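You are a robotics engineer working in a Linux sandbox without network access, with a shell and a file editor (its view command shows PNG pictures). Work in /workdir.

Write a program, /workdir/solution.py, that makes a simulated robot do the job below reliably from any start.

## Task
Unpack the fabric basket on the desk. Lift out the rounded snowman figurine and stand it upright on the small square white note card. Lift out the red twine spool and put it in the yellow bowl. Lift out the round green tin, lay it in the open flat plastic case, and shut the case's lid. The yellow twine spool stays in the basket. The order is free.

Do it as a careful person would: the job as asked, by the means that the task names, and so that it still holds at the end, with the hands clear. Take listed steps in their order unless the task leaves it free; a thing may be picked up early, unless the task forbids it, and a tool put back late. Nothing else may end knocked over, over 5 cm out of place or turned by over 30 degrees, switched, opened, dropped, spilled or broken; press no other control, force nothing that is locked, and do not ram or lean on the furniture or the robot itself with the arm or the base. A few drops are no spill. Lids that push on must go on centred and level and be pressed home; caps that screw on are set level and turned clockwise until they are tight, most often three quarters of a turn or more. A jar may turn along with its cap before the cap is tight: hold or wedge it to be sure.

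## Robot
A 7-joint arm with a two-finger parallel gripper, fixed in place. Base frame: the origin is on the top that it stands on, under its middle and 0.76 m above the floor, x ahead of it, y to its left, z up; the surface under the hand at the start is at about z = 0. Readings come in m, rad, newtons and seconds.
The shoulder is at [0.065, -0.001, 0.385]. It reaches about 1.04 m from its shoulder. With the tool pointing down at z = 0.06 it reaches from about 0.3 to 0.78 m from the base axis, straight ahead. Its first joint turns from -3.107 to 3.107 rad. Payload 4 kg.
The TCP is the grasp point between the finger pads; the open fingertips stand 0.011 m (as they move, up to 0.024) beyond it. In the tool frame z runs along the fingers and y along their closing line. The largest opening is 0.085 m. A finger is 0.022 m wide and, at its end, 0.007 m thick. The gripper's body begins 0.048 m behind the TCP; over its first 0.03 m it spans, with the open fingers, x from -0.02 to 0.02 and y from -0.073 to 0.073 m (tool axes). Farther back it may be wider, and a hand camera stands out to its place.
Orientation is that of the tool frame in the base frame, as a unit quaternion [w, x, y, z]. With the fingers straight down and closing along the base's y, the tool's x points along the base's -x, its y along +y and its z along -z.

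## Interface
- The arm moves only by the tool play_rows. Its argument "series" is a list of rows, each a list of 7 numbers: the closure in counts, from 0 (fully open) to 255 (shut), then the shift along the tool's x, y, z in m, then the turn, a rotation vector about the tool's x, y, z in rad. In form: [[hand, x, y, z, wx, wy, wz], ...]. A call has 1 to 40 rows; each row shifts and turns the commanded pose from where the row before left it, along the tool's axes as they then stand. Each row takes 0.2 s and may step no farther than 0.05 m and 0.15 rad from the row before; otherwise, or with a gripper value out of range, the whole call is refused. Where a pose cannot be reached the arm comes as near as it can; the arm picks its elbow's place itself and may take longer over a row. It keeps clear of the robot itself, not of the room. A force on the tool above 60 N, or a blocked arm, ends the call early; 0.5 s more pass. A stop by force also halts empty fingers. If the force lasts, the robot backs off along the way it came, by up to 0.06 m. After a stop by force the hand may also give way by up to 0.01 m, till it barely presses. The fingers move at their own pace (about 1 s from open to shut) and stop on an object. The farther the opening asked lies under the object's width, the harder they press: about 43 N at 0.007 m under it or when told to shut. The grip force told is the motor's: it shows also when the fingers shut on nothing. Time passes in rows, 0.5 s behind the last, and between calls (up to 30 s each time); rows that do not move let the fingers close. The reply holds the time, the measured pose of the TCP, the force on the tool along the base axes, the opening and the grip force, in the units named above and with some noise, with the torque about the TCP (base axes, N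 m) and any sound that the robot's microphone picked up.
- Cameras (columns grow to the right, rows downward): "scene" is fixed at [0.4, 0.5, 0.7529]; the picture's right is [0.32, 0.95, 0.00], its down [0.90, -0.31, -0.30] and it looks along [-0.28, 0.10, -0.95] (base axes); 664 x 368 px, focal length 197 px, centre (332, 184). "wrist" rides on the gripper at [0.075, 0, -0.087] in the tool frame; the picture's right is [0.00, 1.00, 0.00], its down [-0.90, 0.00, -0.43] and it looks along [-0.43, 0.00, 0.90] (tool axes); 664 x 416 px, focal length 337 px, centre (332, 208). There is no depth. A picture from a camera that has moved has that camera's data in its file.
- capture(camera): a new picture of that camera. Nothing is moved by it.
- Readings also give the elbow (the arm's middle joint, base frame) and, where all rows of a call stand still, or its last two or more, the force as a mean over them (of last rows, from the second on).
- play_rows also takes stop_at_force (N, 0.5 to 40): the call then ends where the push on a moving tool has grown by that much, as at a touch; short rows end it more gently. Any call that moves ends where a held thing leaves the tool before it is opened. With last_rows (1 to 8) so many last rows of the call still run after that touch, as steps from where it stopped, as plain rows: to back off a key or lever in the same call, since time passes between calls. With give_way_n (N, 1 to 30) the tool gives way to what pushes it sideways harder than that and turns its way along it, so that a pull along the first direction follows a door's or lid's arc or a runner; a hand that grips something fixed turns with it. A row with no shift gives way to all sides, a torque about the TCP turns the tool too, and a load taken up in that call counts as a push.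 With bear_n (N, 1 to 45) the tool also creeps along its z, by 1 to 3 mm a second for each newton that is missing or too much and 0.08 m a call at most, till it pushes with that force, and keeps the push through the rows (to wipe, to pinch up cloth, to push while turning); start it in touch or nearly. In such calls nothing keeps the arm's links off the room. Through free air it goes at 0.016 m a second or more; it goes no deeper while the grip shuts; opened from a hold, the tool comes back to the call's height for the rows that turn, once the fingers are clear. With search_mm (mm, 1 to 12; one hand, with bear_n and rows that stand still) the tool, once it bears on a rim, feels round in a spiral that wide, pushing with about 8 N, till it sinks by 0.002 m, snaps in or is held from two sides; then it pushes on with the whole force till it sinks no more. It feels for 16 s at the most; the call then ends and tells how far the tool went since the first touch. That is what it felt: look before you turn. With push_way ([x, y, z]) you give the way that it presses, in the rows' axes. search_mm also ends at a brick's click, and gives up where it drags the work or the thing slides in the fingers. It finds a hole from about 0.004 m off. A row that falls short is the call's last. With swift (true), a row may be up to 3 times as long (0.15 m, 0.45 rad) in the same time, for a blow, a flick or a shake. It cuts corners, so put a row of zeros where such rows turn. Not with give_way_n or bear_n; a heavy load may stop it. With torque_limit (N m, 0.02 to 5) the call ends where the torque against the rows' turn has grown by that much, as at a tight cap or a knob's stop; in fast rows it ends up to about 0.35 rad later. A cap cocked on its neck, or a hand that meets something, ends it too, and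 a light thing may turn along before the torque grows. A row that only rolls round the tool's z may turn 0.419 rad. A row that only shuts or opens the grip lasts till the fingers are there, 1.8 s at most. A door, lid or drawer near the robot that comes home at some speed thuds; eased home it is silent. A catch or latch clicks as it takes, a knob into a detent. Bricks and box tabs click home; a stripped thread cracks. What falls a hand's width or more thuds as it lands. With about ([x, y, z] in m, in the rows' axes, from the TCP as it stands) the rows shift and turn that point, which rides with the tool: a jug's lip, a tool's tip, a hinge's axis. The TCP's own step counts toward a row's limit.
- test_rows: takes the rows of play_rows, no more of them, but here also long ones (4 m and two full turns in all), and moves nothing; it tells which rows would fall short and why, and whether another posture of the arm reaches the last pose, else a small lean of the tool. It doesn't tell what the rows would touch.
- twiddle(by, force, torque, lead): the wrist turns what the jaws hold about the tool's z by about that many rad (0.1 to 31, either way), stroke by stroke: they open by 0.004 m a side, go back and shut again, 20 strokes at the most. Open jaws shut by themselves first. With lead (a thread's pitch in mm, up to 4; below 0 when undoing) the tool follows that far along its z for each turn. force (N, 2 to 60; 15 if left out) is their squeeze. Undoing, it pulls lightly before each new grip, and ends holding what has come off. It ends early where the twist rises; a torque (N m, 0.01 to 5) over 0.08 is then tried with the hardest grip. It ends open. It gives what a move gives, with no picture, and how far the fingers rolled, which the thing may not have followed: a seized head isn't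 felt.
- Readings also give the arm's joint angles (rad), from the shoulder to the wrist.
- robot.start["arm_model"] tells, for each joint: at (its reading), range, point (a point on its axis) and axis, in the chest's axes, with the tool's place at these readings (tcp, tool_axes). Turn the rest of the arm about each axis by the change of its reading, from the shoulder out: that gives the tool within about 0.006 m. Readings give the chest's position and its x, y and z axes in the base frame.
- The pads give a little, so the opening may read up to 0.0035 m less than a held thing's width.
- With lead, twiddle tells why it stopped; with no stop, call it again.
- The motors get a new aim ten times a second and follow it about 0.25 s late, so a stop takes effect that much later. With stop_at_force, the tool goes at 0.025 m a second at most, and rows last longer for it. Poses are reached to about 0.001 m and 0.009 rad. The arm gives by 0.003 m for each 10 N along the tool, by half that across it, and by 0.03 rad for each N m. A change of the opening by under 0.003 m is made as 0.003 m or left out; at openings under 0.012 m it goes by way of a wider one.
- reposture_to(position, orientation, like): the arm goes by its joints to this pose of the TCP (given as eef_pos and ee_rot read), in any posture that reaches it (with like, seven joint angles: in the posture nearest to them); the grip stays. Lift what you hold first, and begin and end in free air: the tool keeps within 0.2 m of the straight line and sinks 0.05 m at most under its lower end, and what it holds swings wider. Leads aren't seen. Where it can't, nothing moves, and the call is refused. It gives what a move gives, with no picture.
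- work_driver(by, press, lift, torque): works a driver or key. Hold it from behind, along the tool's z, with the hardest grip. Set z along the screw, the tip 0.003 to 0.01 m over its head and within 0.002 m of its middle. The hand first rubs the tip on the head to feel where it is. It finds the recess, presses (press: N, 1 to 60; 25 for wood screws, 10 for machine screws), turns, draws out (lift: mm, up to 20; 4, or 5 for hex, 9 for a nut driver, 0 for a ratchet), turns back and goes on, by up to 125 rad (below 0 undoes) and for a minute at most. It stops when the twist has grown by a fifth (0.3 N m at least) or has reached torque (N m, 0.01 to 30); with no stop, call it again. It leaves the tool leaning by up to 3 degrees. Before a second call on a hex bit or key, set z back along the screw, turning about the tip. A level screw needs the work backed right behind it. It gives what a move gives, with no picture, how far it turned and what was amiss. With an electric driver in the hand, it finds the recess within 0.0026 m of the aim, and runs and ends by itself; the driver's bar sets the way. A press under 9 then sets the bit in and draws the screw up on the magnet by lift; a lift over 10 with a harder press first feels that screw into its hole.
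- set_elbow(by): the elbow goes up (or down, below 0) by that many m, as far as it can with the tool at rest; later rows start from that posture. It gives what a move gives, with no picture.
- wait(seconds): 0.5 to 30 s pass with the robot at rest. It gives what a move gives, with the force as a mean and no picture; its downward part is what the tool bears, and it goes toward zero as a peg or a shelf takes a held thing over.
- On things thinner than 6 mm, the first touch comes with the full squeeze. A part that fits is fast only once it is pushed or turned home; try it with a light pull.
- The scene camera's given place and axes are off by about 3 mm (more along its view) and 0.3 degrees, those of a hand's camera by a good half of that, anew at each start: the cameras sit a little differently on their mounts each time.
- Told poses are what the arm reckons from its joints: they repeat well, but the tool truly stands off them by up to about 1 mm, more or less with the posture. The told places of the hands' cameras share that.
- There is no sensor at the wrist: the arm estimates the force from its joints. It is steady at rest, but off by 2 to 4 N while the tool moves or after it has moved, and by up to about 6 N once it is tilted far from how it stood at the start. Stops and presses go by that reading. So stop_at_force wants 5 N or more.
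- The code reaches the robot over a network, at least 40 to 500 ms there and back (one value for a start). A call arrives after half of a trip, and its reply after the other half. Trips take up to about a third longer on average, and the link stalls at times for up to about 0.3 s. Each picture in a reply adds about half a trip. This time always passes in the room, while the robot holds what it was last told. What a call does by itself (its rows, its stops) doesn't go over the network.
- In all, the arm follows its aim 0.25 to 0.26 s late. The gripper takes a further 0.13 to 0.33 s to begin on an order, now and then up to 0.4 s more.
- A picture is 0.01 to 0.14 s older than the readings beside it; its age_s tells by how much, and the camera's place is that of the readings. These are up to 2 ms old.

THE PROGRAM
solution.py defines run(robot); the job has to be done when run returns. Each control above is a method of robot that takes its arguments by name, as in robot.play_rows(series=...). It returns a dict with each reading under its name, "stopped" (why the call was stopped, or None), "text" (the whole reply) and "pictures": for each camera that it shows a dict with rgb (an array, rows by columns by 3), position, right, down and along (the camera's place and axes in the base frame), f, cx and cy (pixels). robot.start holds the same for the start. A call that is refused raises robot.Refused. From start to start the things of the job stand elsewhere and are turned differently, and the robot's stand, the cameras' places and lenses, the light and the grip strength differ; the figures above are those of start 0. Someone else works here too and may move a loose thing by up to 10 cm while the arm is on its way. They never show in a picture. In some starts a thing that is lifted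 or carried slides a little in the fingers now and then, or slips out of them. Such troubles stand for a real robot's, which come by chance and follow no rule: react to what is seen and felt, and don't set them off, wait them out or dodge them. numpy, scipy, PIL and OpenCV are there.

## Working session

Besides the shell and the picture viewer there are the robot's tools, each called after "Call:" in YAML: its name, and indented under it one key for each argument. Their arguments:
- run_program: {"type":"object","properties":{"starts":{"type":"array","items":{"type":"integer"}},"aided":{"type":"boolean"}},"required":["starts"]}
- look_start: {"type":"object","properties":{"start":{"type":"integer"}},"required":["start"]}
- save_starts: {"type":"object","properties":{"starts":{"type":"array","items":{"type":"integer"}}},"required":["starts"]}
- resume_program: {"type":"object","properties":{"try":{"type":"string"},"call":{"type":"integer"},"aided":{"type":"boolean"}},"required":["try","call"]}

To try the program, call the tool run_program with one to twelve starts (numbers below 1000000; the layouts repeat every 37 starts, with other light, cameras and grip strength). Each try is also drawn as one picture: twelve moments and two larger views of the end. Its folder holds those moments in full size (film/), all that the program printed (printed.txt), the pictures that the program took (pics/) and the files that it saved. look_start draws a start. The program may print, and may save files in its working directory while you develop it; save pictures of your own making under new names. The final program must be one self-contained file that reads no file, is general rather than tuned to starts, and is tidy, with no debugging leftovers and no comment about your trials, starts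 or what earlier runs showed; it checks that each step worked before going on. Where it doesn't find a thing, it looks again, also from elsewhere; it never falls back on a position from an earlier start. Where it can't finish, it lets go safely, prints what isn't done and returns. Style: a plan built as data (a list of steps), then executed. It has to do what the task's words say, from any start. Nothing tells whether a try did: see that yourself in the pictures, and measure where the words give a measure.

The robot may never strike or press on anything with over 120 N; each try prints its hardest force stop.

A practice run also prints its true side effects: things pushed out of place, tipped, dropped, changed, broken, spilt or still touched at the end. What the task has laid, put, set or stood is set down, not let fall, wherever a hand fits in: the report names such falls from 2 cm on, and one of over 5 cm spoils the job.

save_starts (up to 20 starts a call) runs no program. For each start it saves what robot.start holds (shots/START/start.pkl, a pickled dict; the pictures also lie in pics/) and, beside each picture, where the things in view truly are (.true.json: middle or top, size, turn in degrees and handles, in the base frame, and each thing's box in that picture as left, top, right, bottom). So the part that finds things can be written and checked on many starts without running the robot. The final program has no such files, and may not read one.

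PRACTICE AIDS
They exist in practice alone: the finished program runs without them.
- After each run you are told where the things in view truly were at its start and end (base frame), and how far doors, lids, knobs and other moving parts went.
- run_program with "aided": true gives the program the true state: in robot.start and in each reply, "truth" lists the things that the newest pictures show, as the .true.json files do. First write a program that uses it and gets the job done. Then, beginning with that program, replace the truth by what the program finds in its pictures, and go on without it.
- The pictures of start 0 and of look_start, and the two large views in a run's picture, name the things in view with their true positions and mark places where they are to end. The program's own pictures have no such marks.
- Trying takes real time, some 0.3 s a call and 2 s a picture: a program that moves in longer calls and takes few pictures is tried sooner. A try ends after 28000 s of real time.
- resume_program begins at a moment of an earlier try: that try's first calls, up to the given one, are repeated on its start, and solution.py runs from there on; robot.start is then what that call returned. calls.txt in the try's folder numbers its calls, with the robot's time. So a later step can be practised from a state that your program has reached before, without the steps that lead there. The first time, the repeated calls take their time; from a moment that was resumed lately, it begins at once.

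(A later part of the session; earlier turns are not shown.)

```bash
cd /workdir; cat > tools/tab2.py <<'E'
import pickle, json, numpy as np
def things(s):
    th={}
    for c in ('scene','wrist'):
        for t in json.load(open(f'shots/{s}/pics/000_{c}.true.json'))['things']:
            k=(t['name'],tuple(t.get('centre',t.get('top',[]))))
            th[k]=t
    return list(th.values())
if __name__=='__main__':
  names=set()
  for s in range(37):
    d=pickle.load(open(f'shots/{s}/start.pkl','rb'))
    T=things(s)
    g=lambda n:[t for t in T if t['name']==n]
    names|={t['name'] for t in T}
    sn=np.array(g('snowman figurine')[0]['centre'][:2])
    rel=lambda p:np.round(np.array(p[:2])-sn,3).tolist()
    case=[t for t in g('project case') if 'top' in t]
    lid=g('project case lid')
    print(s,'sn',sn,'tin',[rel(t['centre']) for t in g('ring tin')],'card',[rel(t['centre']) for t in g('note card')],'bowl',[rel(t['centre']) for t in g('glazed bowl')],'case',[(t['top'][:2],rel(t['top']),t['yaw']) for t in case],'lid',[(t['now'],t['axis'][:2]) for t in lid], 'eef',np.round(d['eef_pos'],2))
  print(names)
E
python3 tools/tab2.py
```

```text
0 sn [0.389 0.134] tin [[-0.12, 0.007]] card [[0.18, 0.004]] bowl [[0.157, 0.125]] case [([0.179, 0.422], [-0.21, 0.288], 45.0)] lid [(80.0, [-0.71, -0.71])] eef [0.08 0.37 0.47]
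1 sn [0.495 0.17 ] tin [[-0.12, 0.007]] card [[0.18, 0.003]] bowl [[0.135, 0.159]] case [([0.285, 0.457], [-0.21, 0.287], 45.0)] lid [(80.0, [-0.71, -0.71])] eef [ 0.44 -0.06  0.47]
2 sn [0.46  0.205] tin [[-0.121, 0.007]] card [[0.18, 0.004]] bowl [[0.136, 0.152]] case [([0.25, 0.493], [-0.21, 0.288], 45.0)] lid [(80.0, [-0.71, -0.71])] eef [0.28 0.37 0.44]
3 sn [0.495 0.17 ] tin [[-0.12, 0.007]] card [[0.18, 0.003]] bowl [[0.132, 0.157]] case [([0.285, 0.457], [-0.21, 0.287], 45.0)] lid [(80.0, [-0.71, -0.71])] eef [0.41 0.14 0.52]
4 sn [0.389 0.276] tin [[-0.12, 0.007]] card [[0.18, 0.003]] bowl [[0.143, 0.137]] case [([0.179, 0.564], [-0.21, 0.288], 45.0)] lid [(80.0, [-0.71, -0.71])] eef [0.33 0.27 0.44]
5 sn [0.424 0.24 ] tin [[-0.12, 0.007]] card [[0.181, 0.004]] bowl [[0.132, 0.151]] case [([0.214, 0.528], [-0.21, 0.288], 45.0)] lid [(80.0, [-0.71, -0.71])] eef [0.05 0.37 0.48]
6 sn [0.424 0.24 ] tin [[-0.12, 0.007]] card [[0.181, 0.004]] bowl [[0.149, 0.149]] case [([0.221, 0.554], [-0.203, 0.314], -134.0)] lid [(80.0, [0.69, 0.72])] eef [0.45 0.07 0.45]
7 sn [0.495 0.17 ] tin [[-0.12, 0.007]] card [[0.18, 0.003]] bowl [[0.156, 0.12]] case [([0.285, 0.457], [-0.21, 0.287], 45.0)] lid [(80.0, [-0.71, -0.71])] eef [ 0.46 -0.    0.41]
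8 sn [0.495 0.17 ] tin [[-0.12, 0.007]] card [[0.18, 0.003]] bowl [[0.148, 0.148]] case [([0.328, 0.527], [-0.167, 0.357], -136.0)] lid [(80.0, [0.71, 0.7])] eef [0.49 0.24 0.41]
9 sn [0.46  0.205] tin [[-0.121, 0.007]] card [[0.18, 0.004]] bowl [[0.16, 0.132]] case [([0.25, 0.493], [-0.21, 0.288], 45.0)] lid [(80.0, [-0.71, -0.71])] eef [0.34 0.34 0.41]
10 sn [0.495 0.17 ] tin [[-0.12, 0.007]] card [[0.18, 0.003]] bowl [[0.158, 0.138]] case [([0.285, 0.457], [-0.21, 0.287], 45.0)] lid [(80.0, [-0.71, -0.71])] eef [0.51 0.17 0.44]
11 sn [0.354 0.24 ] tin [[-0.121, 0.007]] card [[0.18, 0.004]] bowl [[0.12, 0.155]] case [([0.144, 0.528], [-0.21, 0.288], 45.0)] lid [(80.0, [-0.71, -0.71])] eef [0.13 0.35 0.48]
12 sn [0.354 0.17 ] tin [[-0.121, 0.007]] card [[0.18, 0.003]] bowl [[0.148, 0.148]] case [([0.144, 0.457], [-0.21, 0.287], 45.0)] lid [(80.0, [-0.71, -0.71])] eef [0.45 0.07 0.44]
13 sn [0.424 0.17 ] tin [[-0.12, 0.007]] card [[0.181, 0.003]] bowl [[0.149, 0.148]] case [([0.214, 0.457], [-0.21, 0.287], 45.0)] lid [(80.0, [-0.71, -0.71])] eef [0.42 0.23 0.41]
14 sn [0.354 0.311] tin [[-0.121, 0.007]] card [[0.18, 0.004]] bowl [[0.132, 0.14]] case [([0.144, 0.599], [-0.21, 0.288], 45.0)] lid [(80.0, [-0.71, -0.71])] eef [0.04 0.37 0.49]
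15 sn [0.46  0.134] tin [] card [[0.18, 0.004]] bowl [[0.148, 0.149]] case [] lid [(80.0, [-0.71, -0.71])] eef [0.5  0.2  0.45]
16 sn [0.389 0.205] tin [[-0.12, 0.007]] card [[0.18, 0.004]] bowl [[0.129, 0.156]] case [([0.179, 0.493], [-0.21, 0.288], 45.0)] lid [(80.0, [-0.71, -0.71])] eef [0.09 0.45 0.42]
17 sn [0.318 0.205] tin [[-0.12, 0.007]] card [[0.181, 0.004]] bowl [[0.149, 0.149]] case [([0.108, 0.493], [-0.21, 0.288], 45.0)] lid [(80.0, [-0.71, -0.71])] eef [0.16 0.34 0.47]
18 sn [0.389 0.205] tin [[-0.12, 0.007]] card [[0.18, 0.004]] bowl [[0.148, 0.149]] case [([0.179, 0.493], [-0.21, 0.288], 45.0)] lid [(80.0, [-0.71, -0.71])] eef [0.36 0.28 0.47]
19 sn [0.389 0.276] tin [[-0.12, 0.007]] card [[0.18, 0.003]] bowl [[0.148, 0.148]] case [([0.179, 0.564], [-0.21, 0.288], 45.0)] lid [(80.0, [-0.71, -0.71])] eef [0.34 0.29 0.52]
20 sn [0.46  0.205] tin [[-0.121, 0.007]] card [[0.18, 0.004]] bowl [[0.148, 0.149]] case [([0.25, 0.493], [-0.21, 0.288], 45.0)] lid [(80.0, [-0.71, -0.71])] eef [ 0.44 -0.03  0.42]
21 sn [0.354 0.24 ] tin [[-0.121, 0.007]] card [[0.18, 0.004]] bowl [[0.148, 0.149]] case [([0.144, 0.528], [-0.21, 0.288], 45.0)] lid [(80.0, [-0.71, -0.71])] eef [0.4  0.15 0.52]
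22 sn [0.424 0.24 ] tin [[-0.12, 0.007]] card [[0.181, 0.004]] bowl [[0.149, 0.149]] case [([0.214, 0.528], [-0.21, 0.288], 45.0)] lid [(80.0, [-0.71, -0.71])] eef [0.22 0.31 0.51]
23 sn [0.389 0.276] tin [[-0.12, 0.007]] card [[0.18, 0.003]] bowl [[0.148, 0.148]] case [([0.179, 0.564], [-0.21, 0.288], 45.0)] lid [(80.0, [-0.71, -0.71])] eef [0.34 0.17 0.49]
24 sn [0.46  0.205] tin [[-0.121, 0.007]] card [[0.18, 0.004]] bowl [[0.148, 0.149]] case [([0.25, 0.493], [-0.21, 0.288], 45.0)] lid [(80.0, [-0.71, -0.71])] eef [0.21 0.31 0.5 ]
25 sn [0.354 0.24 ] tin [[-0.121, 0.007]] card [[0.18, 0.004]] bowl [[0.148, 0.149]] case [([0.144, 0.528], [-0.21, 0.288], 45.0)] lid [(80.0, [-0.71, -0.71])] eef [0.07 0.37 0.47]
26 sn [0.424 0.24 ] tin [[-0.12, 0.007]] card [[0.181, 0.004]] bowl [[0.149, 0.149]] case [] lid [(80.0, [-0.71, -0.71])] eef [0.38 0.   0.49]
27 sn [0.46  0.205] tin [[-0.121, 0.007]] card [[0.18, 0.004]] bowl [[0.148, 0.149]] case [([0.25, 0.493], [-0.21, 0.288], 45.0)] lid [(80.0, [-0.71, -0.71])] eef [0.04 0.37 0.51]
28 sn [0.354 0.24 ] tin [] card [[0.18, 0.004]] bowl [[0.148, 0.149]] case [] lid [(80.0, [-0.71, -0.71])] eef [0.44 0.32 0.42]
29 sn [0.424 0.24 ] tin [[-0.12, 0.007]] card [[0.181, 0.004]] bowl [[0.149, 0.149]] case [([0.214, 0.528], [-0.21, 0.288], 45.0)] lid [(80.0, [-0.71, -0.71])] eef [0.04 0.37 0.44]
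30 sn [0.354 0.24 ] tin [[-0.121, 0.007]] card [[0.18, 0.004]] bowl [[0.148, 0.149]] case [([0.144, 0.528], [-0.21, 0.288], 45.0)] lid [(80.0, [-0.71, -0.71])] eef [-0.04  0.37  0.5 ]
31 sn [0.424 0.24 ] tin [[-0.12, 0.007]] card [[0.181, 0.004]] bowl [[0.149, 0.149]] case [([0.214, 0.528], [-0.21, 0.288], 45.0)] lid [(80.0, [-0.71, -0.71])] eef [0.23 0.4  0.45]
32 sn [0.424 0.24 ] tin [[-0.12, 0.007]] card [[0.181, 0.004]] bowl [[0.149, 0.149]] case [([0.214, 0.528], [-0.21, 0.288], 45.0)] lid [(80.0, [-0.71, -0.71])] eef [0.02 0.38 0.51]
33 sn [0.424 0.24 ] tin [[-0.12, 0.007]] card [[0.181, 0.004]] bowl [[0.149, 0.149]] case [([0.214, 0.528], [-0.21, 0.288], 45.0)] lid [(80.0, [-0.71, -0.71])] eef [0.48 0.25 0.42]
34 sn [0.424 0.24 ] tin [[-0.12, 0.007]] card [[0.181, 0.004]] bowl [[0.149, 0.149]] case [([0.214, 0.528], [-0.21, 0.288], 45.0)] lid [(80.0, [-0.71, -0.71])] eef [0.43 0.16 0.49]
35 sn [0.424 0.24 ] tin [[-0.12, 0.007]] card [[0.181, 0.004]] bowl [[0.149, 0.149]] case [([0.214, 0.528], [-0.21, 0.288], 45.0)] lid [(80.0, [-0.71, -0.71])] eef [0.4  0.23 0.44]
36 sn [0.424 0.24 ] tin [[-0.12, 0.007]] card [[0.181, 0.004]] bowl [[0.149, 0.149]] case [([0.214, 0.528], [-0.21, 0.288], 45.0)] lid [(80.0, [-0.71, -0.71])] eef [0.21 0.41 0.44]
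{'tab box', 'fabric basket', 'ring tin', 'project case lid', 'paper pad', 'desk window sash', 'snowman figurine', 'floor lamp power button', 'note card', 'pocket folder', 'eraser', 'grey curtain', 'project case', 'twine spool', 'floor lamp neck', 'glazed bowl'}
```

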